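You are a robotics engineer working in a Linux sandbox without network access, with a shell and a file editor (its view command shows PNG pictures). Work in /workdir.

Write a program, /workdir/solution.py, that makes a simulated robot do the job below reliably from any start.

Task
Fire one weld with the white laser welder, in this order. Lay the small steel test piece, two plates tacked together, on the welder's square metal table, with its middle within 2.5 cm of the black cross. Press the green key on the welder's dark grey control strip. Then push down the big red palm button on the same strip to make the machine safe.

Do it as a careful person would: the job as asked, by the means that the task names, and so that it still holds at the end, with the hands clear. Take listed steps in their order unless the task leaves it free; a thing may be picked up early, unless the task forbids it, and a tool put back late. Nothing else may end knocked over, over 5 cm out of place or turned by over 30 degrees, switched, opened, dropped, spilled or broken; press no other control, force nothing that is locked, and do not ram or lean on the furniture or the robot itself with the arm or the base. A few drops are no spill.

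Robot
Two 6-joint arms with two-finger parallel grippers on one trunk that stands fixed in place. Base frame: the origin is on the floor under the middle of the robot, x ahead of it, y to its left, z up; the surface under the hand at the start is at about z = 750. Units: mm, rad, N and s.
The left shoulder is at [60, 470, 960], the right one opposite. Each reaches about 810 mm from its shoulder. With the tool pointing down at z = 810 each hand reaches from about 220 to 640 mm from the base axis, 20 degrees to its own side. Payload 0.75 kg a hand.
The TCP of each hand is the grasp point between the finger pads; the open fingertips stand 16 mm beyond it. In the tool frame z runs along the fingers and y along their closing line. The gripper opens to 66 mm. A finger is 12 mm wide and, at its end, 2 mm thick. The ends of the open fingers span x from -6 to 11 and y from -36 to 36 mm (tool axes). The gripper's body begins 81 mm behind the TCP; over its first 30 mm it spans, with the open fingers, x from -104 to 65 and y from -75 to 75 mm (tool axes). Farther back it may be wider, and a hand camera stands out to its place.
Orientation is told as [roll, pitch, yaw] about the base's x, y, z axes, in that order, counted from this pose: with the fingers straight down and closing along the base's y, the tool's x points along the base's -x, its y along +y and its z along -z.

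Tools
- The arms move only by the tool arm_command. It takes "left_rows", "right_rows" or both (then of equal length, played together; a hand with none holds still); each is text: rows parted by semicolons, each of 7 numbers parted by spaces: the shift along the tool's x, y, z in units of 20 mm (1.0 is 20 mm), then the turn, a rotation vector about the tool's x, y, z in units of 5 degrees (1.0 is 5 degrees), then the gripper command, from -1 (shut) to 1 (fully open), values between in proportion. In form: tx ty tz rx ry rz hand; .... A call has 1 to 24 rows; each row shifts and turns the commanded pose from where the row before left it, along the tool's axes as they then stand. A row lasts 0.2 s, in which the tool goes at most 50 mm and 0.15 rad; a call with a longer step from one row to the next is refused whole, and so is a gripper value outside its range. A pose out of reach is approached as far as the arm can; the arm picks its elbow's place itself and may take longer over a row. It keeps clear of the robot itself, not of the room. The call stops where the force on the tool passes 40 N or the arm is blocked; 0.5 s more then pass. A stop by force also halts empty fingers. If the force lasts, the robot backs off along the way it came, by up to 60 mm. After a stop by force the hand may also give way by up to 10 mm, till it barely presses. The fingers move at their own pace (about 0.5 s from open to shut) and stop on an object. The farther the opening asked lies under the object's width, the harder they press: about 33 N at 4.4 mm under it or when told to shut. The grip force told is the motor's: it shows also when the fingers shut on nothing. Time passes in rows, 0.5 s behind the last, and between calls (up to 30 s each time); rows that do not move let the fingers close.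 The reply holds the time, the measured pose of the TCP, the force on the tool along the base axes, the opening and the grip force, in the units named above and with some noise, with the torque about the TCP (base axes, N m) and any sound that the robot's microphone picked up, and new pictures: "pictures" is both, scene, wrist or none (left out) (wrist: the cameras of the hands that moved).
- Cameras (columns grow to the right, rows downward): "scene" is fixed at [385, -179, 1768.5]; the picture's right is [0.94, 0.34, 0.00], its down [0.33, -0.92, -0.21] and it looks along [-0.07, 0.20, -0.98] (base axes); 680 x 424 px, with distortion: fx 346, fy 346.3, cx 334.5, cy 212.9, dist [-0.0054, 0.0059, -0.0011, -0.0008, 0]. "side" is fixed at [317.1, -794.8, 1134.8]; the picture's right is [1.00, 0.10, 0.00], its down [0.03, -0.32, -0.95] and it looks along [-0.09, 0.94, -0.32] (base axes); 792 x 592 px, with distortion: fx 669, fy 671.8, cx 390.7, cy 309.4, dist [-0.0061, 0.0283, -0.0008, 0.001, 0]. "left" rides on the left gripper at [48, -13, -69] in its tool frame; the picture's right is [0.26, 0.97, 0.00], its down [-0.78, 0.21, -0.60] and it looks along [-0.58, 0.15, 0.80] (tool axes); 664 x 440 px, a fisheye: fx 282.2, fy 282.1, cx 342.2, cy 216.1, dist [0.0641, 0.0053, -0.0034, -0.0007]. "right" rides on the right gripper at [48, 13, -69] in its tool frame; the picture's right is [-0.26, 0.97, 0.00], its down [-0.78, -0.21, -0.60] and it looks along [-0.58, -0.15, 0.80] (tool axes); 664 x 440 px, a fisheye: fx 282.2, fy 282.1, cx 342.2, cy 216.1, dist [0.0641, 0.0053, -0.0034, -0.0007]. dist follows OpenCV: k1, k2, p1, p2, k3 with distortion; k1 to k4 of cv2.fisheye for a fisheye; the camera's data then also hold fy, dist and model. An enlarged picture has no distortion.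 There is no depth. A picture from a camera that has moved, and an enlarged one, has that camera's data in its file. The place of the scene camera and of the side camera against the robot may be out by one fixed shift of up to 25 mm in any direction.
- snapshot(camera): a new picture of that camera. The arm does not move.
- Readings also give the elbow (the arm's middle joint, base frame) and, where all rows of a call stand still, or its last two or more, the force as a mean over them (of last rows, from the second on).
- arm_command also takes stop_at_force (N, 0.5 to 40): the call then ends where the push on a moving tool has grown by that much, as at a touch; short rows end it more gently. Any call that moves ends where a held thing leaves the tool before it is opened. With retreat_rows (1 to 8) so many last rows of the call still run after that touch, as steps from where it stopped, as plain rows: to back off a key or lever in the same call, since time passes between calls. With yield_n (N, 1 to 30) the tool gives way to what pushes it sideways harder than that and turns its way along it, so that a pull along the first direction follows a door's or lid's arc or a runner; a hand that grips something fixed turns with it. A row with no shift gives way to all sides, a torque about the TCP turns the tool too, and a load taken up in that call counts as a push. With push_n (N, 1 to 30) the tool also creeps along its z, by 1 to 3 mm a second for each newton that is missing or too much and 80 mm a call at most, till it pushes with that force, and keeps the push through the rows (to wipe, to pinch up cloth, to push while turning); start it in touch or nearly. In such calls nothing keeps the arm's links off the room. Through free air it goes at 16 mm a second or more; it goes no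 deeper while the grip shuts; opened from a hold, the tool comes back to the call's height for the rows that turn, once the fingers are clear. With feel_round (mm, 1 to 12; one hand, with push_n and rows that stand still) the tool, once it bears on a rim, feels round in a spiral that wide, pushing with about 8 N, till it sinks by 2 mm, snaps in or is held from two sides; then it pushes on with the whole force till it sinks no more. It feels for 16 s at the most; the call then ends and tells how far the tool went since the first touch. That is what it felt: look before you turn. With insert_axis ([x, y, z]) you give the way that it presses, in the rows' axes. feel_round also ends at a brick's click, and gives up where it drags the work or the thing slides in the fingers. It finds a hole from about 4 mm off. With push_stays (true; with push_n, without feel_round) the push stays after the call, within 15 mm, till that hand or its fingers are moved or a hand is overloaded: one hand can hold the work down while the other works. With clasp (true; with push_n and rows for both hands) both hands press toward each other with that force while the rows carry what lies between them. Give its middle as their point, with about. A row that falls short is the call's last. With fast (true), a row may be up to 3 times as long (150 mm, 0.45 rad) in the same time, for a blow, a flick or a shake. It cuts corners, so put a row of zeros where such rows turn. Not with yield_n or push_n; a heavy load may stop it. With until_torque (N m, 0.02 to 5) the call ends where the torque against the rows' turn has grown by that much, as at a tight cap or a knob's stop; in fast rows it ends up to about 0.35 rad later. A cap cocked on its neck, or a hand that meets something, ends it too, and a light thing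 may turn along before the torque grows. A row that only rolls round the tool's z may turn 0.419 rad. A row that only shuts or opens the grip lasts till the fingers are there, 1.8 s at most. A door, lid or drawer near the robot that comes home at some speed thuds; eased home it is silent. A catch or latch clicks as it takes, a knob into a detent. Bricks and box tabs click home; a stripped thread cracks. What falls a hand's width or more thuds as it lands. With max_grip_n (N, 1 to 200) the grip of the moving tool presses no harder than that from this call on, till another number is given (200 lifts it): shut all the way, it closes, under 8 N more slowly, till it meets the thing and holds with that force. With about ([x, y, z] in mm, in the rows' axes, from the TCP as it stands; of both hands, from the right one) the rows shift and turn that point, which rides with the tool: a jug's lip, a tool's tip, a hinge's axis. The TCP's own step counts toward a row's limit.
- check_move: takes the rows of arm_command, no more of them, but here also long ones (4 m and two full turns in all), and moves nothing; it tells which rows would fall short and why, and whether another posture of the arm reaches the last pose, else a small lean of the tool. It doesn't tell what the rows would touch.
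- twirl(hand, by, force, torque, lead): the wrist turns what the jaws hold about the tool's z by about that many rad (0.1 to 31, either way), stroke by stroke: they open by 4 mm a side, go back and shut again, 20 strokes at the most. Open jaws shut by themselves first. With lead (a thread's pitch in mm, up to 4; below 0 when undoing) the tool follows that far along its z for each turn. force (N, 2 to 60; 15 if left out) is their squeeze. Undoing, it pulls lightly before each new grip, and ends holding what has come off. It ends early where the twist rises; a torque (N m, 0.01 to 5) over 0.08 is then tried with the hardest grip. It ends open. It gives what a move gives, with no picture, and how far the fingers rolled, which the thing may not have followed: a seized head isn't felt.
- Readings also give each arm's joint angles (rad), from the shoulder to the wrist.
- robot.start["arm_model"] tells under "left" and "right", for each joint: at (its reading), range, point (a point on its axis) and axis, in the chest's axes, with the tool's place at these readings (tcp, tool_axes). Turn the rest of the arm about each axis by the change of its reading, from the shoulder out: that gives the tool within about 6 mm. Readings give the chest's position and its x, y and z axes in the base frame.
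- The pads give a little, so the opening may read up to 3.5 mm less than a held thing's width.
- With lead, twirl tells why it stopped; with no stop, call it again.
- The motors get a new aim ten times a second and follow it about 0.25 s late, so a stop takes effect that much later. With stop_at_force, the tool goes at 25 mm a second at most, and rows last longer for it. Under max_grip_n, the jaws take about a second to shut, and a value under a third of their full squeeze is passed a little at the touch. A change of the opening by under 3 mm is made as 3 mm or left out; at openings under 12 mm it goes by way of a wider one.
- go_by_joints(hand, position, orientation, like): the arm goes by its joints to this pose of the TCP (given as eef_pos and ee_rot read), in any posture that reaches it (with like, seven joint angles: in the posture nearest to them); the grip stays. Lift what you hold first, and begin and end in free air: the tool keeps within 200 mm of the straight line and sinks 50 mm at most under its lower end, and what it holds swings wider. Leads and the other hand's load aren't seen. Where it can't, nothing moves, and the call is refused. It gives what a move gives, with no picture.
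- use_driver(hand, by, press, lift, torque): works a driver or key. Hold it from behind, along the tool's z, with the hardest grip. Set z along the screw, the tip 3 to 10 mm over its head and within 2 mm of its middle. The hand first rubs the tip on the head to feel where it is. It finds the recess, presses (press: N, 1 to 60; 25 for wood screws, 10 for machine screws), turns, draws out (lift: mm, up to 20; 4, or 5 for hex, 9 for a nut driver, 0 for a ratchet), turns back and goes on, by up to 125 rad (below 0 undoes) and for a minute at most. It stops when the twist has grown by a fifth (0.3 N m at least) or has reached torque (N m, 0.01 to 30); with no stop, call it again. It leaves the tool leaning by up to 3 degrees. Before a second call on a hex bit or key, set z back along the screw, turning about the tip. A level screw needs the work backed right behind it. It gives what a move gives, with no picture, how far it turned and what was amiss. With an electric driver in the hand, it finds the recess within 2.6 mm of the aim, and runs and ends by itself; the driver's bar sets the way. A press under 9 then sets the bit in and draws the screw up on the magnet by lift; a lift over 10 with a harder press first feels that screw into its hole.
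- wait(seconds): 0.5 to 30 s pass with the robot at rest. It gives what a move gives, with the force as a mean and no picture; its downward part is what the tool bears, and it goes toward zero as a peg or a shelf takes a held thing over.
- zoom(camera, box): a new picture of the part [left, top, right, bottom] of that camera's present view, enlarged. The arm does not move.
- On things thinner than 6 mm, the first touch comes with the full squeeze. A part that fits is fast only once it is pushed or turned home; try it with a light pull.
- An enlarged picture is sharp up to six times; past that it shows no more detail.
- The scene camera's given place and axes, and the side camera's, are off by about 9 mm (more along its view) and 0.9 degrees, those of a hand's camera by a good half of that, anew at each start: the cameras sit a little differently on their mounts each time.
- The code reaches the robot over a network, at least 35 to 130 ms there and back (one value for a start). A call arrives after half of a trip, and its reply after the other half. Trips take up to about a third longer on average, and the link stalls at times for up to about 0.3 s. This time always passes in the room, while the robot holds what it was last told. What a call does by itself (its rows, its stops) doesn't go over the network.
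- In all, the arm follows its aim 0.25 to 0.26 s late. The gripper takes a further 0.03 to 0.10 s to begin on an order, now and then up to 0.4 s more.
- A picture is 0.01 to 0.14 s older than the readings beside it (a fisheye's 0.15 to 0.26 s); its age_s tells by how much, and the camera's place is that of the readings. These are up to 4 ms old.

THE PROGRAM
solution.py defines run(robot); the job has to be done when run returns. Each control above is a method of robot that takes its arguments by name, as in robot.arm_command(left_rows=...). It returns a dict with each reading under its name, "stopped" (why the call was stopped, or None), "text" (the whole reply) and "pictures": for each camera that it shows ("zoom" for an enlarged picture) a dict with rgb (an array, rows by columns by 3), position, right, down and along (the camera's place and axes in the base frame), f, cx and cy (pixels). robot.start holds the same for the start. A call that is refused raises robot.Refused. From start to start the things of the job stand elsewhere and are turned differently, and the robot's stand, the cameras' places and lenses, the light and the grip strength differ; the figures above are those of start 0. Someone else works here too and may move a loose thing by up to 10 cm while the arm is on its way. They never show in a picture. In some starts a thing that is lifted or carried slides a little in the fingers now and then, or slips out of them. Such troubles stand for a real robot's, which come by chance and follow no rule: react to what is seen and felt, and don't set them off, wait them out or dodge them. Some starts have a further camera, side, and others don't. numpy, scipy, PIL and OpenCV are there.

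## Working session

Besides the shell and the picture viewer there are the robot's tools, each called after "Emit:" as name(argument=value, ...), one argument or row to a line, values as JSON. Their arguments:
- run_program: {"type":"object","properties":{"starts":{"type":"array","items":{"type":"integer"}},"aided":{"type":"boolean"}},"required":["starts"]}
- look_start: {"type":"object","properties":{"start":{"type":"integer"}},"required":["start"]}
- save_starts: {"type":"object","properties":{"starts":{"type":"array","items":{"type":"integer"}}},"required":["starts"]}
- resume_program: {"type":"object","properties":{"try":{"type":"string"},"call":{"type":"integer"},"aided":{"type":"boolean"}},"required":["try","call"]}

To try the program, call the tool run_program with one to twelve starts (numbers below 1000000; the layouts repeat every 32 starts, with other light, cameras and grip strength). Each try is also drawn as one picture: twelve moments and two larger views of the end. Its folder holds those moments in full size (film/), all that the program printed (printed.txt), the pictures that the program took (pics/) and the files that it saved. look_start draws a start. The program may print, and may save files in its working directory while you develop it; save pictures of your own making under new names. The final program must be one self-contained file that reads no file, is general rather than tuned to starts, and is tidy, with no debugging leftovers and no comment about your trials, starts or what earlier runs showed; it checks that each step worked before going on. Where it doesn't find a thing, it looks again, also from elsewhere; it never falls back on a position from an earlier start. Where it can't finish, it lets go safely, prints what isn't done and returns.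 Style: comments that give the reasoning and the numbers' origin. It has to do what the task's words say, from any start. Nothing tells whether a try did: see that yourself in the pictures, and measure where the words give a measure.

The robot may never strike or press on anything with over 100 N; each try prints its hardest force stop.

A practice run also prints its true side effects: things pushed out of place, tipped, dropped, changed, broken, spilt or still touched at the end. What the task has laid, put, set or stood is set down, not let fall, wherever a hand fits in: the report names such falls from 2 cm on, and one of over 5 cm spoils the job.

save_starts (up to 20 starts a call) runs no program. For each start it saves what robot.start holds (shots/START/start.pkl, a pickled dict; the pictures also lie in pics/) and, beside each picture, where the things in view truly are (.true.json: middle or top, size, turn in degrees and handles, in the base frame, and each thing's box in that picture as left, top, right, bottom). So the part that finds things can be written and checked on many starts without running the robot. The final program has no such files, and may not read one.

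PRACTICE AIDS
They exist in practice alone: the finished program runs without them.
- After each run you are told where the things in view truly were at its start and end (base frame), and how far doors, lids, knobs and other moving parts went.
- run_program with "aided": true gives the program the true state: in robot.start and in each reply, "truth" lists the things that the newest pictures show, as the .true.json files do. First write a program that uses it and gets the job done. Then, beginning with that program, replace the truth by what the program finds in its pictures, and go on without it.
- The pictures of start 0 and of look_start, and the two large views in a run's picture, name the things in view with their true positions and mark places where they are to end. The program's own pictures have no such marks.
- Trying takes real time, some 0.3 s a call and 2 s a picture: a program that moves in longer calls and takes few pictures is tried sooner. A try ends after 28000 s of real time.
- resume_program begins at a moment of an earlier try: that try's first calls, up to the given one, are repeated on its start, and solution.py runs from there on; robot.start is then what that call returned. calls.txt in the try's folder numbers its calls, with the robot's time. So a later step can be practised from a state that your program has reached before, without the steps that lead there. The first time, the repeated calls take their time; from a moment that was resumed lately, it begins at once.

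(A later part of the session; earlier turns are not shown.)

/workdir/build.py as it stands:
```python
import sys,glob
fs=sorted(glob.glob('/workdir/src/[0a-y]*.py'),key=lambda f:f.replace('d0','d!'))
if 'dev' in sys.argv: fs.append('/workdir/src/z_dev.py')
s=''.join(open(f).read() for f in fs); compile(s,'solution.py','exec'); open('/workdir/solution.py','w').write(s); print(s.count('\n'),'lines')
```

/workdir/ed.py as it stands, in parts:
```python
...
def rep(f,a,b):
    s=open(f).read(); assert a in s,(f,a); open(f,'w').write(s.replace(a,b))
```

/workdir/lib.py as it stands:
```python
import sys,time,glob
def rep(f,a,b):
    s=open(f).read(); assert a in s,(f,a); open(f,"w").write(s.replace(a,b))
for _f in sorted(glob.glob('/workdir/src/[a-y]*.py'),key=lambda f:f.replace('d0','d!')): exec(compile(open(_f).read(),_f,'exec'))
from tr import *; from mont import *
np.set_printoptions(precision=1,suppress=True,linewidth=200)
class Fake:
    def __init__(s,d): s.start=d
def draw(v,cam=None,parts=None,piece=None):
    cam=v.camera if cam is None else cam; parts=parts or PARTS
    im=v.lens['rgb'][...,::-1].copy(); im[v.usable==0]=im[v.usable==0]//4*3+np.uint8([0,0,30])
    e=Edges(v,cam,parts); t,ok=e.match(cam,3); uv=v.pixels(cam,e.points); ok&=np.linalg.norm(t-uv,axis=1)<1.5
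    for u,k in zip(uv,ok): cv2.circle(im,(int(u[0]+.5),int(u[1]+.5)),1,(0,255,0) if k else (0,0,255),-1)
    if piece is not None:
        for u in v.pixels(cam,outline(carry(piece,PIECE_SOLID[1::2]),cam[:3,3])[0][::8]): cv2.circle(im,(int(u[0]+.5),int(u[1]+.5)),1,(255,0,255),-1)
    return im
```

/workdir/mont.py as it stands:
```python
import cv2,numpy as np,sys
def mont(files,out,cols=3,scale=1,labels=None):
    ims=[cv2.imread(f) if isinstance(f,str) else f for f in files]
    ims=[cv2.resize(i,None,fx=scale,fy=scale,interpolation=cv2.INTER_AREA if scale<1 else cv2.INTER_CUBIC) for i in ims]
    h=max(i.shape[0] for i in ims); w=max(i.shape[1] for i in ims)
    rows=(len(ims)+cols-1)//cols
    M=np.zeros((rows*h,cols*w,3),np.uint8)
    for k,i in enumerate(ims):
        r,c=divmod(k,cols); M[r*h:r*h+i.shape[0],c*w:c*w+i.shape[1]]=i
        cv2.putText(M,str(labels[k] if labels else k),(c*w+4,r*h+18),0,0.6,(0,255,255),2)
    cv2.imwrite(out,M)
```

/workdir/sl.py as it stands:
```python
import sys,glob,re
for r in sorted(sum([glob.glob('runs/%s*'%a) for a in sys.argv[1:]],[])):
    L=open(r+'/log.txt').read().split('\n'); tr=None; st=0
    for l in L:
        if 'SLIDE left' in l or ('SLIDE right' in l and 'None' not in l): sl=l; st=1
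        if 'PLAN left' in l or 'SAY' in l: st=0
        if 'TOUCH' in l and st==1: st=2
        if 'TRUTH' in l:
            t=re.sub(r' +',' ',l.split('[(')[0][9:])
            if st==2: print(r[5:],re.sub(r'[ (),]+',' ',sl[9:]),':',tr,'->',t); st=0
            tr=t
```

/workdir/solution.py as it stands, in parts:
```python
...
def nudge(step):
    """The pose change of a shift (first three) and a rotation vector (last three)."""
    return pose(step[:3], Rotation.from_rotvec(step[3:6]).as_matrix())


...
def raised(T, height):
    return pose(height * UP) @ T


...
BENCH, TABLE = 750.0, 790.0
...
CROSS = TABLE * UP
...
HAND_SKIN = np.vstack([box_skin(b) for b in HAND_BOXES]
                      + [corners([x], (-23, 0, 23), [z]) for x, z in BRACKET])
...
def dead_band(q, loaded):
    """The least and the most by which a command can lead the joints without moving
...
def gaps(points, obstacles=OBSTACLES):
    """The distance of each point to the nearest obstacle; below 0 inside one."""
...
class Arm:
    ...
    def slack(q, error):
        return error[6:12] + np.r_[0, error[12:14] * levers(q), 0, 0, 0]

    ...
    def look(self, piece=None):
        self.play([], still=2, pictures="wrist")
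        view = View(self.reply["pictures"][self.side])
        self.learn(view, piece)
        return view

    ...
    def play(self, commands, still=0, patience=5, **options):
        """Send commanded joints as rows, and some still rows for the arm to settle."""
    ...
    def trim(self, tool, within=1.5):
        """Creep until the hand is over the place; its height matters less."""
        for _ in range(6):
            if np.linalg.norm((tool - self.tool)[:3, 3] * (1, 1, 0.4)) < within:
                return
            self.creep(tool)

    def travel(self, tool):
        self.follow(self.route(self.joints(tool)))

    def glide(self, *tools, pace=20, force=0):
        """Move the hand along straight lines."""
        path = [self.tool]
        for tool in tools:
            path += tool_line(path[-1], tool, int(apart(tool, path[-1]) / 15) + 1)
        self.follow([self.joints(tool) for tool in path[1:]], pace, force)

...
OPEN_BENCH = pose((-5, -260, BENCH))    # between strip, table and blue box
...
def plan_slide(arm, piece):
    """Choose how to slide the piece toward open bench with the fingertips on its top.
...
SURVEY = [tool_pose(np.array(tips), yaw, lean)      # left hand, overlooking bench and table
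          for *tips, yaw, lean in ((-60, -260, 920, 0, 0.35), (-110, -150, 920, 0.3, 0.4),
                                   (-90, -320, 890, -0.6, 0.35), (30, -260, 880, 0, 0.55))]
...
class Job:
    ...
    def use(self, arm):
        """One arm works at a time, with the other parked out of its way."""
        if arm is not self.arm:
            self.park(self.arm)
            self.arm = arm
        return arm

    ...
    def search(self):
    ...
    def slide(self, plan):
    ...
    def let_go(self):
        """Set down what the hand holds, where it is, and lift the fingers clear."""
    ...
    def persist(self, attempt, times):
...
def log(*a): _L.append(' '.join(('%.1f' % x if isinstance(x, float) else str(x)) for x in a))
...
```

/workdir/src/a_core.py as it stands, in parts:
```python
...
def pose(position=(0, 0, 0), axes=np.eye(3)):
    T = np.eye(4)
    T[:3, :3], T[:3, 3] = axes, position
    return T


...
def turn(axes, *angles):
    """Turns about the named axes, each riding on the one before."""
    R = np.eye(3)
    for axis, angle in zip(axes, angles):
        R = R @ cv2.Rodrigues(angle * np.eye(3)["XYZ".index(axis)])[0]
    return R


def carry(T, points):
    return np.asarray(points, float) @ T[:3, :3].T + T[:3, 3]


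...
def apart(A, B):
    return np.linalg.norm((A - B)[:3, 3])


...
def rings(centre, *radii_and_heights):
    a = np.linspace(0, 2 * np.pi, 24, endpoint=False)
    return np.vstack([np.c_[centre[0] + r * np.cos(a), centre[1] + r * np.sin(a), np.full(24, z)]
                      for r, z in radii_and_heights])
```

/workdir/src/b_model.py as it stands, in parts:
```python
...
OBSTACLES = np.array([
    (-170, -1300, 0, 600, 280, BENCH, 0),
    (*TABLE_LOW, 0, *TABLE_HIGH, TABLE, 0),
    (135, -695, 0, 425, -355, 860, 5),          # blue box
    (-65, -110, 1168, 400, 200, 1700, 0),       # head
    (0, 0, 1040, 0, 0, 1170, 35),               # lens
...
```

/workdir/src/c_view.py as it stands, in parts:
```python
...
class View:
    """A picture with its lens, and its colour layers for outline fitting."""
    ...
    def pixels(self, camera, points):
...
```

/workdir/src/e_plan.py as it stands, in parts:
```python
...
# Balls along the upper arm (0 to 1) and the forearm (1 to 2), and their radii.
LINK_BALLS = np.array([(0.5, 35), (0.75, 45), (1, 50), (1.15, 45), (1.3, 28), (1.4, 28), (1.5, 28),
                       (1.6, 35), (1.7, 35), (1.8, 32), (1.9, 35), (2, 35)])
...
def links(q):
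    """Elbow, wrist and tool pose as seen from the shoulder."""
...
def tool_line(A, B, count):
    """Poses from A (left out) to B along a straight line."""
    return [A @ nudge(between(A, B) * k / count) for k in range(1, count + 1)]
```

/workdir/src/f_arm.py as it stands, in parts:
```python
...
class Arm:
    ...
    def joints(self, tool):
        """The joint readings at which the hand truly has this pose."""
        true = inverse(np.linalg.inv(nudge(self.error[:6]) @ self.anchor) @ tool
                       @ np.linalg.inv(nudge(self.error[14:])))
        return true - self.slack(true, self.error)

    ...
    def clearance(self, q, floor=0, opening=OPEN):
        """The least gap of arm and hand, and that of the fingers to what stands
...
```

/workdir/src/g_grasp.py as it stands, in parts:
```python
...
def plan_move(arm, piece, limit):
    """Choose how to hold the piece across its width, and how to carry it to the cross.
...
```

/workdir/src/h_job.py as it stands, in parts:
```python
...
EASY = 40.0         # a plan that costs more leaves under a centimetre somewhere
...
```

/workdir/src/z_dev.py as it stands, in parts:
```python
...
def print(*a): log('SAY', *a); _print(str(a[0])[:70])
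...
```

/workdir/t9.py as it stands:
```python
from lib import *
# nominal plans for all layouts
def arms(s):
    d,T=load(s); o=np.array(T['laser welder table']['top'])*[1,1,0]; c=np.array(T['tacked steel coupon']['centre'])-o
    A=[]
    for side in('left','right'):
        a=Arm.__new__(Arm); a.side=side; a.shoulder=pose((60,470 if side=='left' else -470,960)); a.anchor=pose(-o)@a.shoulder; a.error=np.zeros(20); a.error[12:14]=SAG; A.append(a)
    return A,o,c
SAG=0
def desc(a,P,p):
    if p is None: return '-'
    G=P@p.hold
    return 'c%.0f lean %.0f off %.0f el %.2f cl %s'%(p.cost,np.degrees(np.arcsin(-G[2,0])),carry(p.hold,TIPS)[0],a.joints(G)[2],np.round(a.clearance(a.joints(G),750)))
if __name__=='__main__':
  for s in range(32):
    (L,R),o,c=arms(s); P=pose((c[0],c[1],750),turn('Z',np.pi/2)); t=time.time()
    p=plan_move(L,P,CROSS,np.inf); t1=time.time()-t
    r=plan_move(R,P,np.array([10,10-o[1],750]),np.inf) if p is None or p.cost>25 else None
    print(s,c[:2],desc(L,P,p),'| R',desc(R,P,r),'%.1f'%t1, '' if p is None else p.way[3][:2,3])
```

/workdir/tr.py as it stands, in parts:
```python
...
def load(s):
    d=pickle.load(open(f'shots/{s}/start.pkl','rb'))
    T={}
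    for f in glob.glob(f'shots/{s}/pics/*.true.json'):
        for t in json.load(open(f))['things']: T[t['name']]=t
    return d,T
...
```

View /workdir/v/m.png

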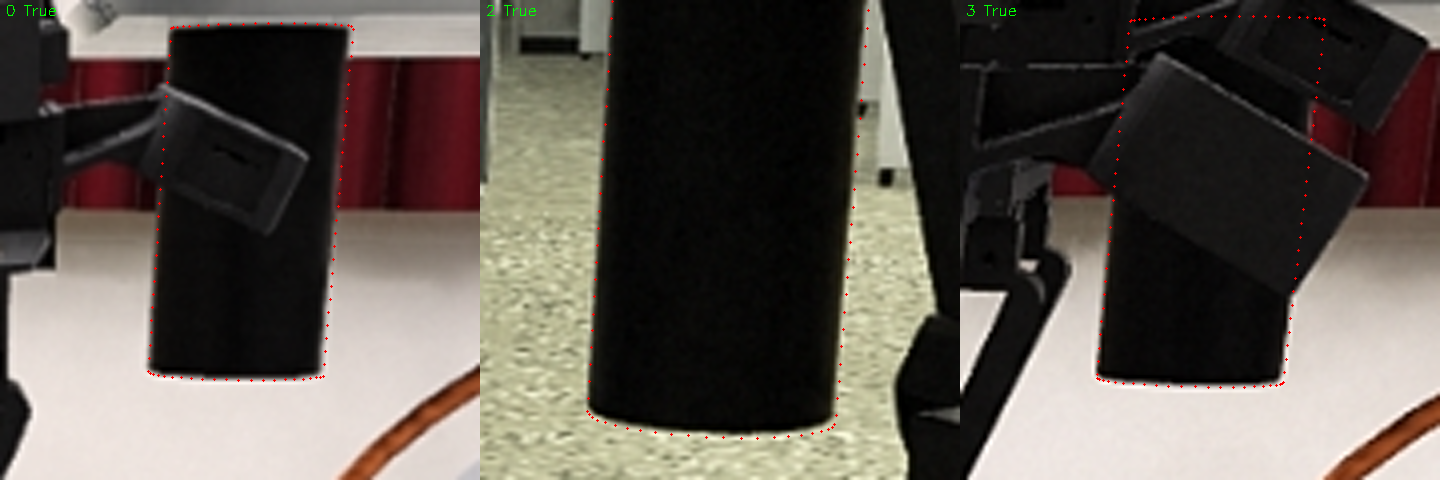

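```bash
cd /workdir && cat > t20.py <<'E'
from t9 import *
(L,R),o,c=arms(31)
V=pickle.load(open('runs/017_start31/views.pkl','rb'))
out=[]
for k,ks in ((28,29),(32,33)):
    lens,cam,us,pc,st=V[k]; tool=cam@np.linalg.inv(st[1]); q=L.joints(tool); e,w,t=links(q)
    v=View(V[ks][0]); cam=V[ks][1]; im=v.lens['rgb'][...,::-1].copy(); im=(255*(im/255.)**.6).astype(np.uint8)
    E=carry(L.anchor,e); c=v.pixels(cam,E); K=3; r=110
    x0,y0=max(int(c[0])-r,0),max(int(c[1])-r,0)
    im=cv2.resize(im[y0:y0+2*r,x0:x0+2*r],None,fx=K,fy=K,interpolation=cv2.INTER_CUBIC)
    side=turn('Z',q[0])[:,1]
    for tt,rad in LINK_BALLS:
        p=tt*e if tt<1 else e+(tt-1)*(w-e)
        for sgn in (-1,0,1):
            u=v.pixels(cam,carry(L.anchor,p+sgn*rad*side)); cv2.circle(im,(int((u[0]-x0+.5)*K),int((u[1]-y0+.5)*K)),2,(0,0,255),-1)
    for u in v.pixels(cam,rings((0,0),(35,1040))): cv2.circle(im,(int((u[0]-x0+.5)*K),int((u[1]-y0+.5)*K)),1,(0,255,0),-1)
    out.append(im)
cv2.imwrite('v/m.png',np.hstack(out))
E
python3 t20.py
```

```text
(no output)
```

View /workdir/v/m.png

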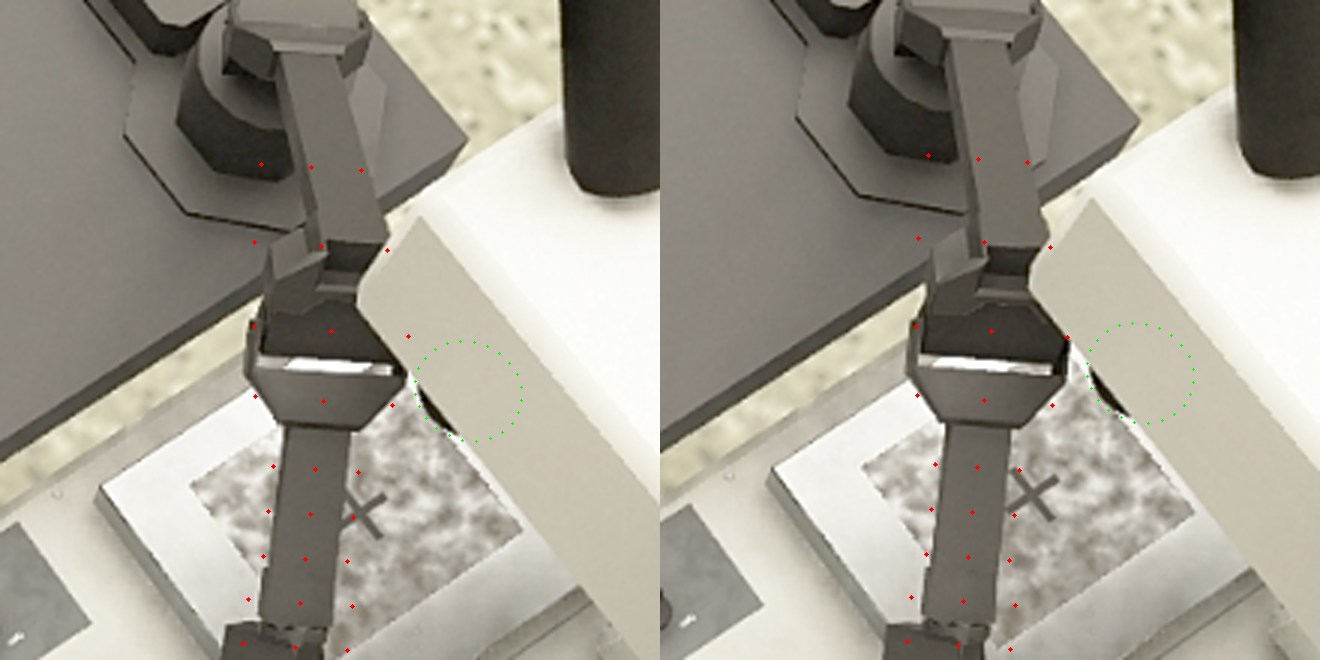

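```bash
cd /workdir && export OMP_NUM_THREADS=1 && cat ed.py; (timeout 550 python3 t11.py 5 70 0.05 > o0.txt &) ; sed 's/^rng=/OBSTACLES[4]=(-35,-35,1040,35,35,1170,0); LINK_BALLS[:4,1]=(45,55,60,50)\nrng=/' t11.py > t11b.py; timeout 550 python3 t11b.py 5 70 0.05 > o1.txt; sleep 5; cat o0.txt; echo; cat o1.txt
```

```text
def sub(f,a,b,new):
    s=open(f).read(); i=s.index(a); j=s.index(b,i) if b else len(s); open(f,'w').write(s[:i]+new+s[j:])
def rep(f,a,b):
    s=open(f).read(); assert a in s,(f,a); open(f,'w').write(s.replace(a,b))
28 [420. 350.] [ 226. -212.] yaw 90 dL 673 ['l9(el1.02)', 'l3(el0.91)', 'G22']  19s
12 [420. 300.] [ 198. -183.] yaw 87 dL 660 ['l15(el0.90)', 'l4(el1.07)', 'G24']  16s
70 of 70

21 [420. 300.] [ 176. -228.] yaw 90 dL 668 ['l10(el0.96)', 'l11(el1.03)', 'G37']  19s
28 [420. 350.] [ 226. -212.] yaw 90 dL 673 ['l9(el1.02)', 'l3(el0.91)', 'G37']  30s
12 [420. 300.] [ 198. -183.] yaw 87 dL 660 ['l15(el0.90)', 'l4(el1.07)', 'G33']  15s
1 [420. 350.] [ 103. -210.] yaw 86 dL 569 ['l2(el0.92)', 'H41']  37s
23 [370. 300.] [ -47. -306.] yaw 93 dL 544 ['l15(el1.13)', 'H40']  34s
29 [470. 300.] [  -3. -248.] yaw 84 dL 584 ['H47']  21s
15 [420. 300.] [ 152. -241.] yaw 90 dL 656 ['l7(el1.01)', 'l17(el1.03)', 'G34']  31s
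21 [420. 300.] [ 164. -225.] yaw 88 dL 656 ['l6(el0.89)', 'l17(el0.93)', 'G29']  17s
```

```bash
cd /workdir && export OMP_NUM_THREADS=1 && cat > t21.py <<'E'
from t9 import *
O0=OBSTACLES.copy(); B0=LINK_BALLS.copy()
for s in range(int(sys.argv[1]),32,2):
    (L,R),o,c=arms(s); P=pose((c[0],c[1],750),turn('Z',np.pi/2)); t=time.time()
    OBSTACLES[:]=O0; LINK_BALLS[:]=B0
    p=plan_move(L,P,EASY); t=time.time()-t
    if p is None: print(s,None); continue
    poses=[T for A,B in zip(p.way,p.way[1:]) for T in tool_line(A,B,int(apart(A,B)/10+1))]
    Q=[L.joints(T@p.hold) for T in poses]
    r=[min(L.clearance(q,750)[0] for q in Q)]
    OBSTACLES[4]=(-35,-35,1040,35,35,1170,0); r.append(min(L.clearance(q,750)[0] for q in Q))
    OBSTACLES[:]=O0; LINK_BALLS[:4,1]=(45,55,63,50); r.append(min(L.clearance(q,750)[0] for q in Q))
    print(s,o[:2],c[:2].round(),'c%.0f'%p.cost,np.round(r),'%.1fs'%t,flush=True)
E
python3 t21.py 0 > o0.txt & python3 t21.py 1 > o1.txt; wait; sort -n o0.txt o1.txt
```

```text
0 [470. 350.] [ -23. -328.] c26 [22. 22. 22.] 6.3s
1 None
2 [470. 350.] [ -20. -245.] c25 [7. 0. 7.] 7.7s
3 [420. 400.] [  32. -380.] c14 [18. 13. 18.] 6.9s
4 [420. 350.] [ -23. -292.] c16 [12.  6. 12.] 4.2s
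5 None
6 [420. 350.] [  36. -313.] c17 [14.  8. 14.] 5.5s
7 [470. 350.] [ -14. -218.] c12 [24. 18. 24.] 2.2s
8 [420. 350.] [  38. -308.] c19 [13.  7. 13.] 6.7s
9 [420. 350.] [  89. -329.] c22 [20. 11. 20.] 10.4s
10 [370. 400.] [   7. -381.] c14 [21. 17. 21.] 5.6s
11 None
12 None
13 [470. 350.] [  59. -275.] c22 [17. 12. 17.] 7.0s
14 [420. 350.] [ 119. -262.] c32 [16. 10. 16.] 11.9s
15 None
16 [420. 400.] [  56. -336.] c18 [22. 18. 22.] 6.1s
17 [370. 350.] [  59. -209.] c6 [24. 11. 19.] 0.5s
18 [520. 350.] [-107. -242.] c9 [25. 18. 25.] 2.1s
19 [470. 350.] [  37. -283.] c20 [23. 18. 23.] 5.7s
20 [420. 300.] [   5. -310.] c15 [20. 16. 20.] 2.2s
21 None
22 [420. 300.] [  -3. -268.] c30 [ 4. -4.  4.] 6.1s
23 [370. 300.] [   0. -218.] c7 [23.  9. 23.] 1.8s
24 [420. 400.] [  24. -235.] c4 [25. 13. 25.] 1.4s
25 [470. 350.] [ -39. -264.] c13 [15.  9. 15.] 2.8s
26 [420. 400.] [ -33. -330.] c24 [13. -2. 13.] 3.3s
27 [420. 350.] [ -65. -201.] c5 [28. 14. 28.] 1.3s
28 None
29 [470. 300.] [ -92. -217.] c9 [25. 18. 25.] 1.9s
30 [420. 300.] [  74. -355.] c30 [18. 14. 18.] 4.1s
31 [370. 350.] [  72. -367.] c25 [23. 23. 10.] 5.6s
```

```bash
cd /workdir && export OMP_NUM_THREADS=1 && cat > exp_lens.py <<'E'

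def _which(arm, box):
    q = arm.q; elbow, wrist, tool = links(q + arm.slack(q, arm.error)); tool = tool @ nudge(arm.error[14:]); frame = nudge(arm.error[:6]) @ arm.anchor
    t = LINK_BALLS[:, :1]
    body = carry(frame, np.vstack([np.where(t < 1, t * elbow, elbow + (t - 1) * (wrist - elbow)), carry(tool, HAND_SKIN)]))
    g = gaps(body, np.array([box], float)) - np.r_[LINK_BALLS[:, 1], np.zeros(len(HAND_SKIN))]
    k = g.argmin(); return round(float(g[k]), 1), (float(t[k, 0]) if k < len(t) else HAND_SKIN[k - len(t)]), body[k]
def _lay(s):
    arm = s.left; p = plan_move(arm, s.piece, np.inf)
    for spin in (0, 0.35, -0.35):
        tool = pose(CROSS) @ pose(axes=turn('Z', spin)) @ pose(-CROSS) @ p.way[-1] @ p.hold
        if min(arm.clearance(arm.joints(raised(tool, 12)), 0)) < 6: continue
        arm.travel(raised(tool, 12)); arm.look(); arm.trim(raised(tool, 12)); arm.look()
        log('PROBE', spin)
        for h in range(15, 90, 3):
            arm.play([arm.joints(raised(tool, h)) + dead_band(arm.q, False)[0] * [0, 1, 1, 0, 0, 0]], still=1)
            c = _which(arm, OBSTACLES[4]); log('GAP', h, (arm.tool - tool)[:3, 3], c, _which(arm, (-35, -35, 1040, 35, 35, 1170, 0))[0], np.round(arm.clearance(arm.q)[0]), arm.reply['left_ft_force'], 'leant' in arm.reply['text'])
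            if 'leant' in arm.reply['text'] or c[0] < -22 or (arm.tool - tool)[2, 3] < h - 12: break
        arm.look(); log('GAP end', _which(arm, OBSTACLES[4]))
        arm.glide(raised(tool, 12))
    return True
Job.lay_piece = _lay
Job.fire_weld = Job.make_safe = lambda s: True
E
python3 build.py dev && cat exp_lens.py >> solution.py
```

```text
1344 lines
```

Emit:
run_program(
  starts=[22,26],
  aided=true,
)

```text
start 22: the program ran to its end; ended at 142 s after 89 calls; force stops 0; side effects: none; picture: runs/018_start22/film.png
truly, at the start (base frame, mm): tacked steel coupon middle [417.0, 32.0, 754.0], turned -90.0 degrees; laser welder table top [420.0, 300.0, 790.0], turned -90.0 degrees; laser welder weld key middle [330.0, -120.0, 756.0], slid to -0.0 (shut 0.0, open 4.0); laser welder emergency stop middle [330.0, -400.0, 774.0], slid to 0.0 (shut 0.0, open 8.0); laser welder main switch middle [330.0, 0.0, 761.0], turned to 90.0 degrees (shut 0.0, open 90.0); scanner turntable power switch middle [287.0, -692.0, 742.0], turned to -0.0 degrees (shut 0.0, open 50.0)
truly, at the end (base frame, mm): tacked steel coupon middle [417.0, 32.0, 754.0], turned -90.0 degrees; laser welder table top [420.0, 300.0, 790.0], turned -90.0 degrees; laser welder weld key middle [330.0, -120.0, 756.0], slid to -0.0 (shut 0.0, open 4.0); laser welder emergency stop middle [330.0, -400.0, 774.0], slid to 0.0 (shut 0.0, open 8.0); scanner turntable power switch middle [287.0, -692.0, 742.0], turned to -0.0 degrees (shut 0.0, open 50.0); laser welder main switch middle [330.0, 0.0, 761.0], turned to 90.0 degrees (shut 0.0, open 90.0); scanner turntable platter middle [420.0, -780.0, 782.0], turned to 0.0 degrees (shut 0.0, open 360.0)
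truly, parts that move: laser welder weld key slides from 0 (shut) to 4 (open) mm: -0 at the start, -0 to -0 on the way, -0 at the end; laser welder emergency stop slides from 0 (shut) to 8 (open) mm: 0 at the start, 0 to 0 on the way, 0 at the end; laser welder main switch turns from 0 (shut) to 90 (open) degrees: 90 at the start, 90 to 90 on the way, 90 at the end; scanner turntable power switch turns from 0 (shut) to 50 (open) degrees: -0 at the start, -0 to -0 on the way, -0 at the end; scanner turntable platter turns from 0 (shut) to 360 (open) degrees: 0 at the start, 0 to 0 on the way, 0 at the end
Done: the piece lies on the cross, one weld is fired, the machine is s

start 26: the program ran to its end; ended at 98 s after 68 calls; force stops 0; side effects: none; picture: runs/018_start26/film.png
truly, at the start (base frame, mm): tacked steel coupon middle [387.0, 70.0, 754.0], turned -90.0 degrees; laser welder table top [420.0, 400.0, 790.0], turned -90.0 degrees; laser welder weld key middle [330.0, -20.0, 756.0], slid to -0.0 (shut 0.0, open 4.0); laser welder emergency stop middle [330.0, -300.0, 774.0], slid to 0.0 (shut 0.0, open 8.0); laser welder main switch middle [330.0, 100.0, 761.0], turned to 90.0 degrees (shut 0.0, open 90.0)
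truly, at the end (base frame, mm): tacked steel coupon middle [387.0, 70.0, 754.0], turned -90.0 degrees; laser welder table top [420.0, 400.0, 790.0], turned -90.0 degrees; laser welder weld key middle [330.0, -20.0, 756.0], slid to -0.0 (shut 0.0, open 4.0); laser welder emergency stop middle [330.0, -300.0, 774.0], slid to 0.0 (shut 0.0, open 8.0); laser welder main switch middle [330.0, 100.0, 761.0], turned to 90.0 degrees (shut 0.0, open 90.0); scanner turntable power switch middle [287.0, -592.0, 742.0], turned to -0.0 degrees (shut 0.0, open 50.0)
truly, parts that move: laser welder weld key slides from 0 (shut) to 4 (open) mm: -0 at the start, -0 to -0 on the way, -0 at the end; laser welder emergency stop slides from 0 (shut) to 8 (open) mm: 0 at the start, 0 to 0 on the way, 0 at the end; laser welder main switch turns from 0 (shut) to 90 (open) degrees: 90 at the start, 90 to 90 on the way, 90 at the end; scanner turntable power switch turns from 0 (shut) to 50 (open) degrees: -0 at the start, -0 to -0 on the way, -0 at the end
Done: the piece lies on the cross, one weld is fired, the machine is s
```

```bash
cd /workdir && for s in 22 26; do grep "PLAN\|PROBE\|GAP\|SAY\|leant" runs/018_start$s/log.txt | sed 's/  */ /g' | awk '/^GAP [0-9]/{n++; if(n%2==0 && $0 !~ /True/) next} {print}' | cut -c1-170; done
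```

```text
 PLAN left cost 29.1 lean -24.0 z [ 0. -0.4 -0.9] off 0.0 spin 30.0 via [0. 0.] el 1.43 [22. 35.]
PROBE 0
GAP 15 [ 1.5 1.1 16.4] (30.5, 2.0, ([ -41.9, 79.3, 1004. ])) 22.2 29.0 [0.9, -0.1, -5.0] False
GAP 21 [ 0.9 0.9 17.8] (29.3, 2.0, ([ -41.1, 79.2, 1005.6])) 21.4 28.0 [-0.4, 0.5, -10.5] False
GAP 27 [ 1.2 0.9 25.1] (25.9, 2.0, ([ -41.1, 79.4, 1012.7])) 17.5 24.0 [1.5, 0.7, -10.3] False
GAP 33 [ 0.4 0.8 30.2] (23.7, 2.0, ([ -41.5, 79.2, 1018. ])) 14.8 20.0 [-0.6, -1.2, -10.1] False
GAP 39 [ 0.4 0.9 35.9] (21.8, 2.0, ([ -41.8, 79.1, 1023.7])) 12.5 15.0 [-0.8, -0.4, -10.3] False
GAP 45 [ 0. 0.8 42.5] (20.4, 2.0, ([ -41.8, 79.2, 1030.3])) 10.7 12.0 [-0.9, 0.6, -10.2] False
GAP 51 [-0.2 1.3 48.9] (20.2, 2.0, ([ -42.1, 79.6, 1036.7])) 10.3 8.0 [-0.3, 0.2, -9.7] False
GAP 57 [ 0.4 1.1 55. ] (19.5, 2.0, ([ -41.4, 79.4, 1042.8])) 9.8 7.0 [0.3, 0.9, -10.0] False
GAP 63 [ 0.2 0.9 60.2] (19.4, 2.0, ([ -41.8, 79. , 1048.1])) 9.5 8.0 [-0.7, -0.5, -9.7] False
GAP 69 [-0. 1.1 67. ] (19.7, 2.0, ([ -41.8, 79.3, 1054.9])) 9.9 7.0 [0.7, 1.0, -10.6] False
GAP 75 [-0.3 1.2 73.1] (19.3, ([ 25. , 7.3, -154.8]), ([ -31.4, 40.8, 1029.8])) 10.0 6.0 [0.3, -0.7, -10.9] False
GAP 81 [-0.2 1.4 79. ] (17.0, ([ 25. , 7.3, -154.8]), ([ -31.2, 41. , 1035.8])) 7.3 5.0 [-0.3, 0.1, -9.5] False
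GAP 87 [ 0. 1.2 85.5] (16.2, ([ 25. , 7.3, -154.8]), ([ -31. , 40.8, 1042.2])) 5.8 4.0 [0.7, -0.3, -9.5] False
GAP end (15.9, ([ 25. , 7.3, -137.2]), ([ -26.3, 34.9, 1026.8]))
PROBE 0.3
GAP 18 [-1.1 0.1 15.7] (27.4, 2.0, ([ -64.7, 56.6, 1004. ])) 16.4 27.0 [-1.4, -0.7, -11.1] False
GAP 24 [-1. -0.1 21.8] (23.9, 2.0, ([ -64.6, 56.3, 1010. ])) 12.2 24.0 [-1.2, -0.1, -10.3] False
GAP 30 [-1.1 0.6 28.6] (21.2, 2.0, ([ -64.7, 57. , 1016.9])) 8.6 18.0 [-0.6, -1.4, -10.5] False
GAP 36 [-1.2 0.3 33.4] (19.5, 2.0, ([ -65. , 56.7, 1021.6])) 6.3 14.0 [0.3, 0.1, -10.7] False
GAP 42 [-0.8 0.2 40. ] (17.0, 2.0, ([ -64.2, 56.7, 1028.3])) 3.3 12.0 [-1.2, -0.7, -9.7] False
GAP 48 [-1.6 0.4 46. ] (16.7, 2.0, ([ -65. , 57. , 1034.3])) 2.6 10.0 [-0.6, -1.0, -10.3] False
GAP 54 [-0.2 0.2 52.8] (15.2, 2.0, ([ -63.6, 56.7, 1041. ])) 0.9 9.0 [-1.8, -1.0, -11.2] False
GAP 60 [ 0. -0. 58.5] (14.8, 2.0, ([ -63.2, 56.5, 1046.9])) 0.5 8.0 [-0.5, -0.6, -10.4] False
GAP 66 [-0.8 0.3 64.1] (15.5, 2.0, ([ -64.3, 56.4, 1052.5])) 1.3 9.0 [0.1, -0.1, -10.6] False
GAP 72 [-1.2 0.7 69.7] (16.2, 2.0, ([ -64.7, 56.9, 1058.1])) 1.9 9.0 [0.1, 0.2, -9.1] False
61 t 101.3 l _lay<persist tips [ -2.7 1.2 862.4] lead [ -1 -35 -18 0 0 -4] F [-2.8, 0.3, -11.6] w 66.0 el2.17 the left wrist leant on something, up to 5 N
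GAP 75 [-2.5 1.1 70.5] (16.3, 2.0, ([ -64.7, 57.1, 1059.3])) 2.0 9.0 [-2.8, 0.3, -11.6] True
62 t 102.4 l look<_lay tips [ -2.7 1.2 862.3] lead [ -1 -36 -18 1 0 -4] F [-2.7, 2.0, -12.0] w 66.0 el2.17 the left wrist leant on something, up to 5 N
GAP end (16.3, 2.0, ([ -64.7, 57.1, 1059.2]))
63 t 105.1 l follow<glide tips [ -1.1 0.3 804.6] lead [-2 0 -1 -1 -4 -1] F [2.8, 1.0, 6.4] w 66.0 el2.22 the left wrist leant on something, up to 8 N
PROBE -0.3
GAP 15 [-0.2 -0.7 14.1] (30.7, 1.9, ([ -32.5, 93. , 1023.4])) 25.4 14.0 [7.0, -2.5, -7.5] False
GAP 21 [ 0.6 -0.7 19.1] (29.4, 2.0, ([ -13.2, 88.8, 1006.2])) 24.5 14.0 [2.8, -2.2, -9.8] False
GAP 27 [ 0.1 0.1 24.1] (26.7, 2.0, ([ -12.9, 88.8, 1011.5])) 23.7 13.0 [-1.2, -0.9, -10.2] False
GAP 33 [-0.2 0.1 30.9] (24.5, 2.0, ([ -13.9, 89.2, 1018.2])) 23.4 10.0 [4.2, -2.4, -8.4] False
GAP 39 [-0.9 0.4 35.7] (22.9, 2.0, ([ -13.6, 89.3, 1023.1])) 21.9 10.0 [-0.6, -1.3, -10.2] False
GAP 45 [-1. 0.5 42. ] (21.3, 2.0, ([ -13.6, 89.2, 1029.5])) 20.3 8.0 [-0.4, -0.6, -9.2] False
GAP 51 [-0.4 0.4 48.7] (20.4, 2.0, ([ -13.3, 89.3, 1036.1])) 19.4 1.0 [-0.9, -1.3, -9.6] False
GAP 57 [-1.9 0.7 50.6] (20.0, 2.0, ([ -12.6, 89.1, 1038.3])) 19.1 -0.0 [1.9, -2.4, -16.5] False
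GAP 63 [-3.9 0.9 51.2] (19.3, 2.0, ([ -12.6, 88.4, 1039.4])) 18.4 -1.0 [6.1, -3.6, -21.2] False
GAP end (19.0, 2.0, ([ -12.2, 88.2, 1039.8]))
SAY Done: the piece lies on the cross, one weld is fired, the machine is stopped.
 PLAN left cost 25.7 lean -20.0 z [ 0. 0.3 -0.9] off 0.0 spin -30.0 via [-0. 0.] el 0.78 [59. 13.]
PROBE 0
GAP 15 [-0.4 1. 13.1] (10.4, 1.9, ([ -55.2, -56.8, 1029.4])) -3.5 10.0 [-3.7, 1.7, -11.3] False
GAP 21 [-0.3 0.5 17.6] (9.7, 1.9, ([ -54.8, -57.3, 1033.7])) -4.5 10.0 [-2.1, 0.5, -10.9] False
GAP 27 [-0.8 0.6 23.6] (9.6, 2.0, ([ -35.5, -64.9, 1018.4])) -4.6 10.0 [-1.9, 1.7, -11.3] False
GAP 33 [-0. 0. 29.2] (7.4, 2.0, ([ -35.1, -65.4, 1023.9])) -4.4 7.0 [-1.5, 1.6, -11.5] False
GAP 39 [-1. 0.8 34.9] (5.5, 2.0, ([ -35.8, -64.9, 1029.6])) -4.2 5.0 [-1.7, 1.4, -11.3] False
GAP 45 [-0.7 0.7 42.6] (4.5, 2.0, ([ -35.6, -65.3, 1037.1])) -4.6 4.0 [-2.0, 2.1, -10.2] False
GAP 51 [-0.4 -0.2 48.4] (5.0, 2.0, ([ -36.7, -65.4, 1043. ])) -4.5 5.0 [0.6, 0.6, -10.6] False
GAP 57 [-1.2 0.3 54. ] (4.8, 2.0, ([ -37.3, -64.8, 1048.7])) -5.1 5.0 [-1.4, 1.7, -10.7] False
GAP 63 [-0.6 0.2 61.2] (5.3, 2.0, ([ -37.1, -65.5, 1055.7])) -4.4 5.0 [-2.0, 0.5, -11.4] False
GAP 69 [-0.8 0.7 66.9] (5.1, 2.0, ([ -37.3, -65.2, 1061.3])) -4.7 4.0 [-2.6, 1.3, -10.6] False
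GAP 75 [-1.4 0.1 72.6] (4.2, 2.0, ([ -36.8, -64.4, 1067.5])) -5.5 4.0 [-2.1, -0.3, -11.2] False
GAP 81 [-1.2 0.2 79. ] (3.9, 2.0, ([ -36.7, -64.2, 1074. ])) -5.8 3.0 [-1.4, -0.5, -10.0] False
GAP 87 [-2.3 -0.2 82.9] (4.6, ([ 25. , 7.3, -154.8]), ([ -15. , -36.7, 1042.4])) -5.2 5.0 [-1.2, 1.0, -11.2] False
GAP end (4.5, ([ 25. , 7.3, -154.8]), ([ -16.3, -36. , 1041.2]))
PROBE -0.3
GAP 18 [-0.1 -0.7 15.5] (15.2, 2.0, ([ -57.5, -50. , 1011.3])) 4.4 15.0 [2.3, -1.0, -10.9] False
GAP 24 [-1.3 0.2 20.1] (13.1, 2.0, ([ -58.3, -49.8, 1016. ])) 1.6 13.0 [-2.4, 2.3, -11.6] False
GAP 30 [-0.7 -0.1 27.2] (10.0, 2.0, ([ -57.6, -50.5, 1022.9])) -2.7 10.0 [-2.1, 1.7, -11.2] False
GAP 36 [-0.6 -0.4 33.8] (8.4, 2.0, ([ -57.5, -51.5, 1029.5])) -5.2 8.0 [-1.2, 0.3, -10.9] False
GAP 42 [-1. -1.4 39.2] (7.9, 2.0, ([ -58.2, -51.3, 1035. ])) -6.2 8.0 [-1.3, 0.6, -11.5] False
GAP 48 [-0.9 -1.1 44.5] (7.2, 2.0, ([ -57.6, -51.3, 1040.3])) -7.1 7.0 [-1.9, 0.7, -11.0] False
GAP 54 [-1. -0.6 51.3] (7.5, 2.0, ([ -58.2, -51.2, 1046.9])) -6.7 8.0 [-0.8, 0.5, -10.4] False
GAP 60 [-0.4 -0.4 56.9] (7.3, 2.0, ([ -57.7, -51.3, 1052.4])) -7.0 7.0 [-0.8, 1.8, -10.1] False
GAP 66 [-0.4 -0.7 63. ] (6.0, 2.0, ([ -57.2, -50.1, 1059. ])) -8.1 6.0 [-0.5, 0.6, -10.2] False
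GAP 72 [-0.8 -0.3 68.4] (6.1, 2.0, ([ -57.3, -50.1, 1064.4])) -8.1 6.0 [-1.6, 0.9, -11.0] False
GAP 78 [-1.3 -1.4 72.7] (7.0, 2.0, ([ -57.1, -51.6, 1068.8])) -7.3 7.0 [-0.6, 0.4, -11.0] False
63 t 86.1 l _lay<persist tips [ -2.1 -2. 866.9] lead [ 7 -41 -16 -1 4 14] F [-1.2, -1.0, -11.4] w 66.1 el2.08 the left wrist leant on something, up to 6 N
GAP 81 [-2. -2. 75.2] (7.7, 2.0, ([ -57.6, -52.1, 1071.4])) -6.7 8.0 [-1.2, -1.0, -11.4] True
64 t 87.0 l look<_lay tips [ -2.3 -3. 868. ] lead [ 8 -36 -18 1 6 14] F [-1.8, -0.7, -11.3] w 66.1 el2.09 the left wrist leant on something, up to 6 N
GAP end (8.6, 2.0, ([ -58.8, -52.2, 1072.5]))
65 t 89.7 l follow<glide tips [ 0.1 -1.9 804.6] lead [ 7 -4 6 4 -7 3] F [3.7, -2.3, 7.0] w 66.1 el2.14 the left wrist leant on something, up to 8 N
SAY Done: the piece lies on the cross, one weld is fired, the machine is stopped.
```

```bash
cd /workdir && export OMP_NUM_THREADS=1 && python3 - <<'E'
from ed import *
rep('src/e_plan.py',"[(0.5, 35), (0.75, 45), (1, 50), (1.15, 45),","[(0.5, 45), (0.75, 55), (1, 64), (1.15, 50),")
E
(timeout 570 python3 t11.py 6 75 0.05 > o0.txt &) ; timeout 570 python3 t11.py 7 75 0.05 > o1.txt; sleep 3; cat o0.txt; echo; cat o1.txt
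```

```text
30 [420. 300.] [  56. -419.] yaw 89 dL 722 ['r3(el1.31)', 'G17']  9s
30 [420. 300.] [  97. -416.] yaw 89 dL 743 ['r7(el1.42)', 'G22']  18s
12 [420. 300.] [ 180. -199.] yaw 91 dL 654 ['l7(el0.92)', 'l7(el0.98)', 'G26']  19s

1 [420. 350.] [ 234. -296.] yaw 90 dL 725 ['l26(el0.90)', 'l6(el1.08)', 'G23']  22s
5 [370. 300.] [ 189. -262.] yaw 90 dL 660 ['l8(el1.16)', 'l6(el1.04)', 'G27']  14s
75 of 75
```

```bash
cd /workdir && sleep 20; cat o0.txt; cat st.py; cat m.py
```

```text
30 [420. 300.] [  56. -419.] yaw 89 dL 722 ['r3(el1.31)', 'G17']  9s
30 [420. 300.] [  97. -416.] yaw 89 dL 743 ['r7(el1.42)', 'G22']  18s
12 [420. 300.] [ 180. -199.] yaw 91 dL 654 ['l7(el0.92)', 'l7(el0.98)', 'G26']  19s
import sys,glob,re,numpy as np
num=lambda s:[float(x) for x in re.findall(r'-?\d+\.?\d*',s)]
for r in sorted(sum([glob.glob('runs/%s*'%a) for a in sys.argv[1:]],[])):
    try: L=open(r+'/log.txt').read().split('\n')
    except OSError: continue
    touch=[num(l)[0] for l in L if 'TOUCH' in l]; looks=[l.split() for l in L if 'LOOK' in l]
    bad=[l[1] for l in looks if l[2]=='False']; sh=min((float(l[4]),l[1]) for l in looks if l[2]=='True')
    F=max((np.linalg.norm(num(re.search(r' F (\[.*?\])',l)[1])),l.split()[0],l.split()[4][:14],re.search(r'el(\d\.\d+)',l)[1]) for l in L if ' F [' in l)
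    cl=[np.array(num(re.search(r'tips (\[.*?\])',l)[1])) for l in L if 'click' in l and 'tips' in l]
    cl=[c-min(([-90,-420,757.6],[-90,-700,782]),key=lambda k:abs(k[1]-c[1])) for c in cl]
    w=''.join(l.split()[2][0] for l in L if 'DISPLAY' in l); un=[l.split()[1] for l in L if 'UNCONF' in l]
    jump=max([(np.linalg.norm(num(re.search(r'\[.*?\]',' '.join(l))[0])),l[1]) for l in looks[3:]]+[(0,'')])
    print(r[5:].replace('_start',':'),'T',*touch,'| share %.2f@%s'%sh,'bad',*bad,'unc',*un,'jump %.0f@%s'%jump,'| F %.0f@%s %s %s'%F,'|',*['(%.0f,%.0f)'%(np.hypot(*c[:2]),c[2]) for c in cl],w)
import sys,glob
from mont import *
r=sys.argv[1]; ks=sys.argv[2:]
fs=[f'runs/{r}/look{int(k):02d}.jpg' for k in ks] or sorted(glob.glob(f'runs/{r}/look*.jpg'))
mont(fs,'v/m.png',2 if len(fs)<=4 else 3,1 if len(fs)<=4 else .75,[f[-6:-4] for f in fs])
```

```bash
cd /workdir && cat > exp_right.py <<'E'

_gb0 = Job.get_bearings
def _gb(s):
    global OPEN_BENCH
    _gb0(s); keep = OPEN_BENCH; OPEN_BENCH = pose((65, -470, BENCH))
    def out():
        if s.piece is None: s.let_go(); s.search()
        s.slide(plan_slide(s.right, s.piece)); return True
    s.persist(out, 3); OPEN_BENCH = keep; s.use(s.left).travel(SURVEY[0]); log('BACK')
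Job.get_bearings = _gb
E
python3 build.py dev && cat exp_right.py >> solution.py
```

```text
1344 lines
```

Emit:
run_program(
  starts=[30,11],
  aided=true,
)

```text
start 30: the program ran to its end; ended at 255 s after 124 calls; force stops 0; side effects: none; picture: runs/019_start30/film.png
truly, at the start (base frame, mm): tacked steel coupon middle [494.0, -55.0, 754.0], turned -90.0 degrees; laser welder table top [420.0, 300.0, 790.0], turned -90.0 degrees; laser welder weld key middle [330.0, -120.0, 756.0], slid to -0.0 (shut 0.0, open 4.0); laser welder emergency stop middle [330.0, -400.0, 774.0], slid to 0.0 (shut 0.0, open 8.0); laser welder main switch middle [330.0, 0.0, 761.0], turned to 90.0 degrees (shut 0.0, open 90.0)
truly, at the end (base frame, mm): tacked steel coupon middle [422.0, 299.0, 794.0], turned -66.0 degrees; laser welder table top [420.0, 300.0, 790.0], turned -90.0 degrees; laser welder weld key middle [330.0, -120.0, 756.0], slid to -0.0 (shut 0.0, open 4.0); laser welder emergency stop middle [330.0, -400.0, 766.0], slid to 8.0 (shut 0.0, open 8.0); scanner turntable power switch middle [287.0, -692.0, 742.0], turned to -0.0 degrees (shut 0.0, open 50.0); laser welder main switch middle [330.0, 0.0, 761.0], turned to 90.0 degrees (shut 0.0, open 90.0); scanner turntable platter middle [420.0, -780.0, 782.0], turned to 0.0 degrees (shut 0.0, open 360.0)
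truly, parts that move: laser welder weld key slides from 0 (shut) to 4 (open) mm: -0 at the start, -0 to 4 on the way, -0 at the end; laser welder emergency stop slides from 0 (shut) to 8 (open) mm: 0 at the start, 0 to 8 on the way, 8 at the end; laser welder main switch turns from 0 (shut) to 90 (open) degrees: 90 at the start, 90 to 90 on the way, 90 at the end; scanner turntable power switch turns from 0 (shut) to 50 (open) degrees: -0 at the start, -0 to -0 on the way, -0 at the end; scanner turntable platter turns from 0 (shut) to 360 (open) degrees: 0 at the start, 0 to 0 on the way, 0 at the end
Done: the piece lies on the cross, one weld is fired, the machine is s

start 11: the program ran to its end; ended at 30 s after 7 calls; force stops 0; side effects: none; picture: runs/019_start11/film.png
truly, at the start (base frame, mm): tacked steel coupon middle [470.0, -57.0, 754.0], turned -90.0 degrees; laser welder table top [370.0, 300.0, 790.0], turned -90.0 degrees; laser welder weld key middle [280.0, -120.0, 756.0], slid to -0.0 (shut 0.0, open 4.0); laser welder emergency stop middle [280.0, -400.0, 774.0], slid to 0.0 (shut 0.0, open 8.0); laser welder argon valve middle [650.0, 880.0, 1050.0], turned to 90.0 degrees (shut 0.0, open 90.0); laser welder main switch middle [280.0, 0.0, 761.0], turned to 90.0 degrees (shut 0.0, open 90.0)
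truly, at the end (base frame, mm): tacked steel coupon middle [470.0, -57.0, 754.0], turned -90.0 degrees; laser welder table top [370.0, 300.0, 790.0], turned -90.0 degrees; laser welder weld key middle [280.0, -120.0, 756.0], slid to -0.0 (shut 0.0, open 4.0); laser welder emergency stop middle [280.0, -400.0, 774.0], slid to 0.0 (shut 0.0, open 8.0); scanner turntable power switch middle [237.0, -692.0, 742.0], turned to -0.0 degrees (shut 0.0, open 50.0); laser welder main switch middle [280.0, 0.0, 761.0], turned to 90.0 degrees (shut 0.0, open 90.0); scanner turntable platter middle [370.0, -780.0, 782.0], turned to 0.0 degrees (shut 0.0, open 360.0)
truly, parts that move: laser welder weld key slides from 0 (shut) to 4 (open) mm: -0 at the start, -0 to -0 on the way, -0 at the end; laser welder emergency stop slides from 0 (shut) to 8 (open) mm: 0 at the start, 0 to 0 on the way, 0 at the end; laser welder argon valve turns from 0 (shut) to 90 (open) degrees: 90 at the start, 90 to 90 on the way, 90 at the end; laser welder main switch turns from 0 (shut) to 90 (open) degrees: 90 at the start, 90 to 90 on the way, 90 at the end; scanner turntable power switch turns from 0 (shut) to 50 (open) degrees: -0 at the start, -0 to -0 on the way, -0 at the end; scanner turntable platter turns from 0 (shut) to 360 (open) degrees: 0 at the start, 0 to 0 on the way, 0 at the end
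Not done: lay the piece on the cross, fire the weld, push the red butt
```

```bash
cd /workdir && python3 sl.py 019; python3 st.py 019_start30; grep "SLIDE\|SAY\|BACK\|PLAN" runs/019_start30/log.txt | cut -c1-160; cat runs/019_start11/log.txt | cut -c1-200
```

```text
019_start30 right [ 0.3 -0. -0.9] 0.34 [0. 0. 9.7] [ 74.6 -454.3] 5  : [ 74. -355. 754.] -90.0  -> [ 72. -448. 754.] -89.0 
019_start30 right [ 0.3 0. -0.9] 0.34 [0. 0. 9.7] [ 46.1 -351.1] 5  : [ 72. -448. 754.] -89.0  -> [ 47. -364. 754.] -89.0 
019:30 T 1.9 1.8 1.6 0.7 | share 0.68@14 bad unc jump 6@4 | F 33@64 follow<glide 0.94 | (2,-0) (0,-0) RDDE
   SLIDE right (([ 0.3, -0. , -0.9]), 0.34, ([0. , 0. , 9.7]), ([  74.6, -454.3]), 5)
BACK
   PLAN none
   SLIDE right (([ 0.3,  0. , -0.9]), 0.34, ([0. , 0. , 9.7]), ([  46.1, -351.1]), 5)
   PLAN left cost 16.0 lean -40.0 z [ 0.  -0.6 -0.8] off 0.0 spin 20.0 via [-60.   0.] el 0.96 [21. 28.]
SAY Done: the piece lies on the cross, one weld is fired, the machine is stopped.
0 t 0.0 r __init__<get_bearings tips [ -69.9 -632.8 1016. ] lead [0 0 0 0 0 0] F [-0.4, -0.1, 0.5] w 66.0 el1.91 
   LOOK 0 True 204 0.96 [10.8 -2.1  0.4] [ 1.8 -1.   2.3] tips [ -58.8 -635.3 1016.4]
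1 t 3.1 r take_command<follow tips [ -58.9 -635.  1016.3] lead [-2 -1  0  2 -1 -2] F [1.1, 0.0, 4.2] w 66.0 el1.91 
2 t 5.5 r follow<park tips [-111.  -670.5  918.2] lead [ -6 -19   0   6  -2  -9] F [11.6, 6.7, 1.6] w 66.0 el2.36 
   TRUTH [ 100. -357.  754.] -90.0 [('weld key', -0.0), ('emergency stop', 0.0)]
3 t 6.5 r look<get_bearings tips [-110.8 -670.6  918.2] lead [ -6 -19   0   6  -2  -8] F [9.8, 5.5, 1.8] w 66.0 el2.36 
   LOOK 1 True 285 0.96 [ 0.6 -1.1  0.6] [-0.1  0.  -0. ] tips [-110.2 -671.6  918.8]
3 t 0.0 l __init__<get_bearings tips [ 47.6 463.4 986.1] lead [0 0 0 0 0 0] F [-1.2, -1.3, -0.8] w 66.0 el1.23 
   LOOK 2 False 0 0.00 [0. 0. 0.] [ 0. -0.  0.] tips [ 47.6 463.4 986.1]
      match scene 0.69 (([ 100.6, -357. ,  750. ]), 90.0)
   PIECE (([ 100.6, -357. ,  750. ]), 90.0)
4 t 19.6 l take_command<follow tips [ 47.9 463.5 984. ] lead [ 0 -4  0  1  1  0] F [-0.9, 1.3, 4.3] w 66.0 el1.23 
5 t 21.8 l follow<travel tips [-33.8 349.7 918.6] lead [-1705   147  -293   309  -408 -1399] F [-12.9, -6.3, -2.9] w 66.0 el1.67 the left forearm leant on something, up to 21 N|stopped in row 9 (left 
SAY Not done: lay the piece on the cross, fire the weld, push the red button (stopped in row 9 (left hand): the arm was blocked; the commanded pose is now the measured one).
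6 t 29.1 l follow<park tips [-172.9   55.6  932.1] lead [-13 -13 -19  11  -2 -27] F [1.3, 1.2, -6.4] w 66.0 el2.43 the left forearm leant on something, up to 24 N
7 t 29.8 l follow<park tips [-172.9   55.6  932.2] lead [-13 -13 -19  11  -3 -27] F [2.3, 0.2, -7.7] w 66.0 el2.43 
```

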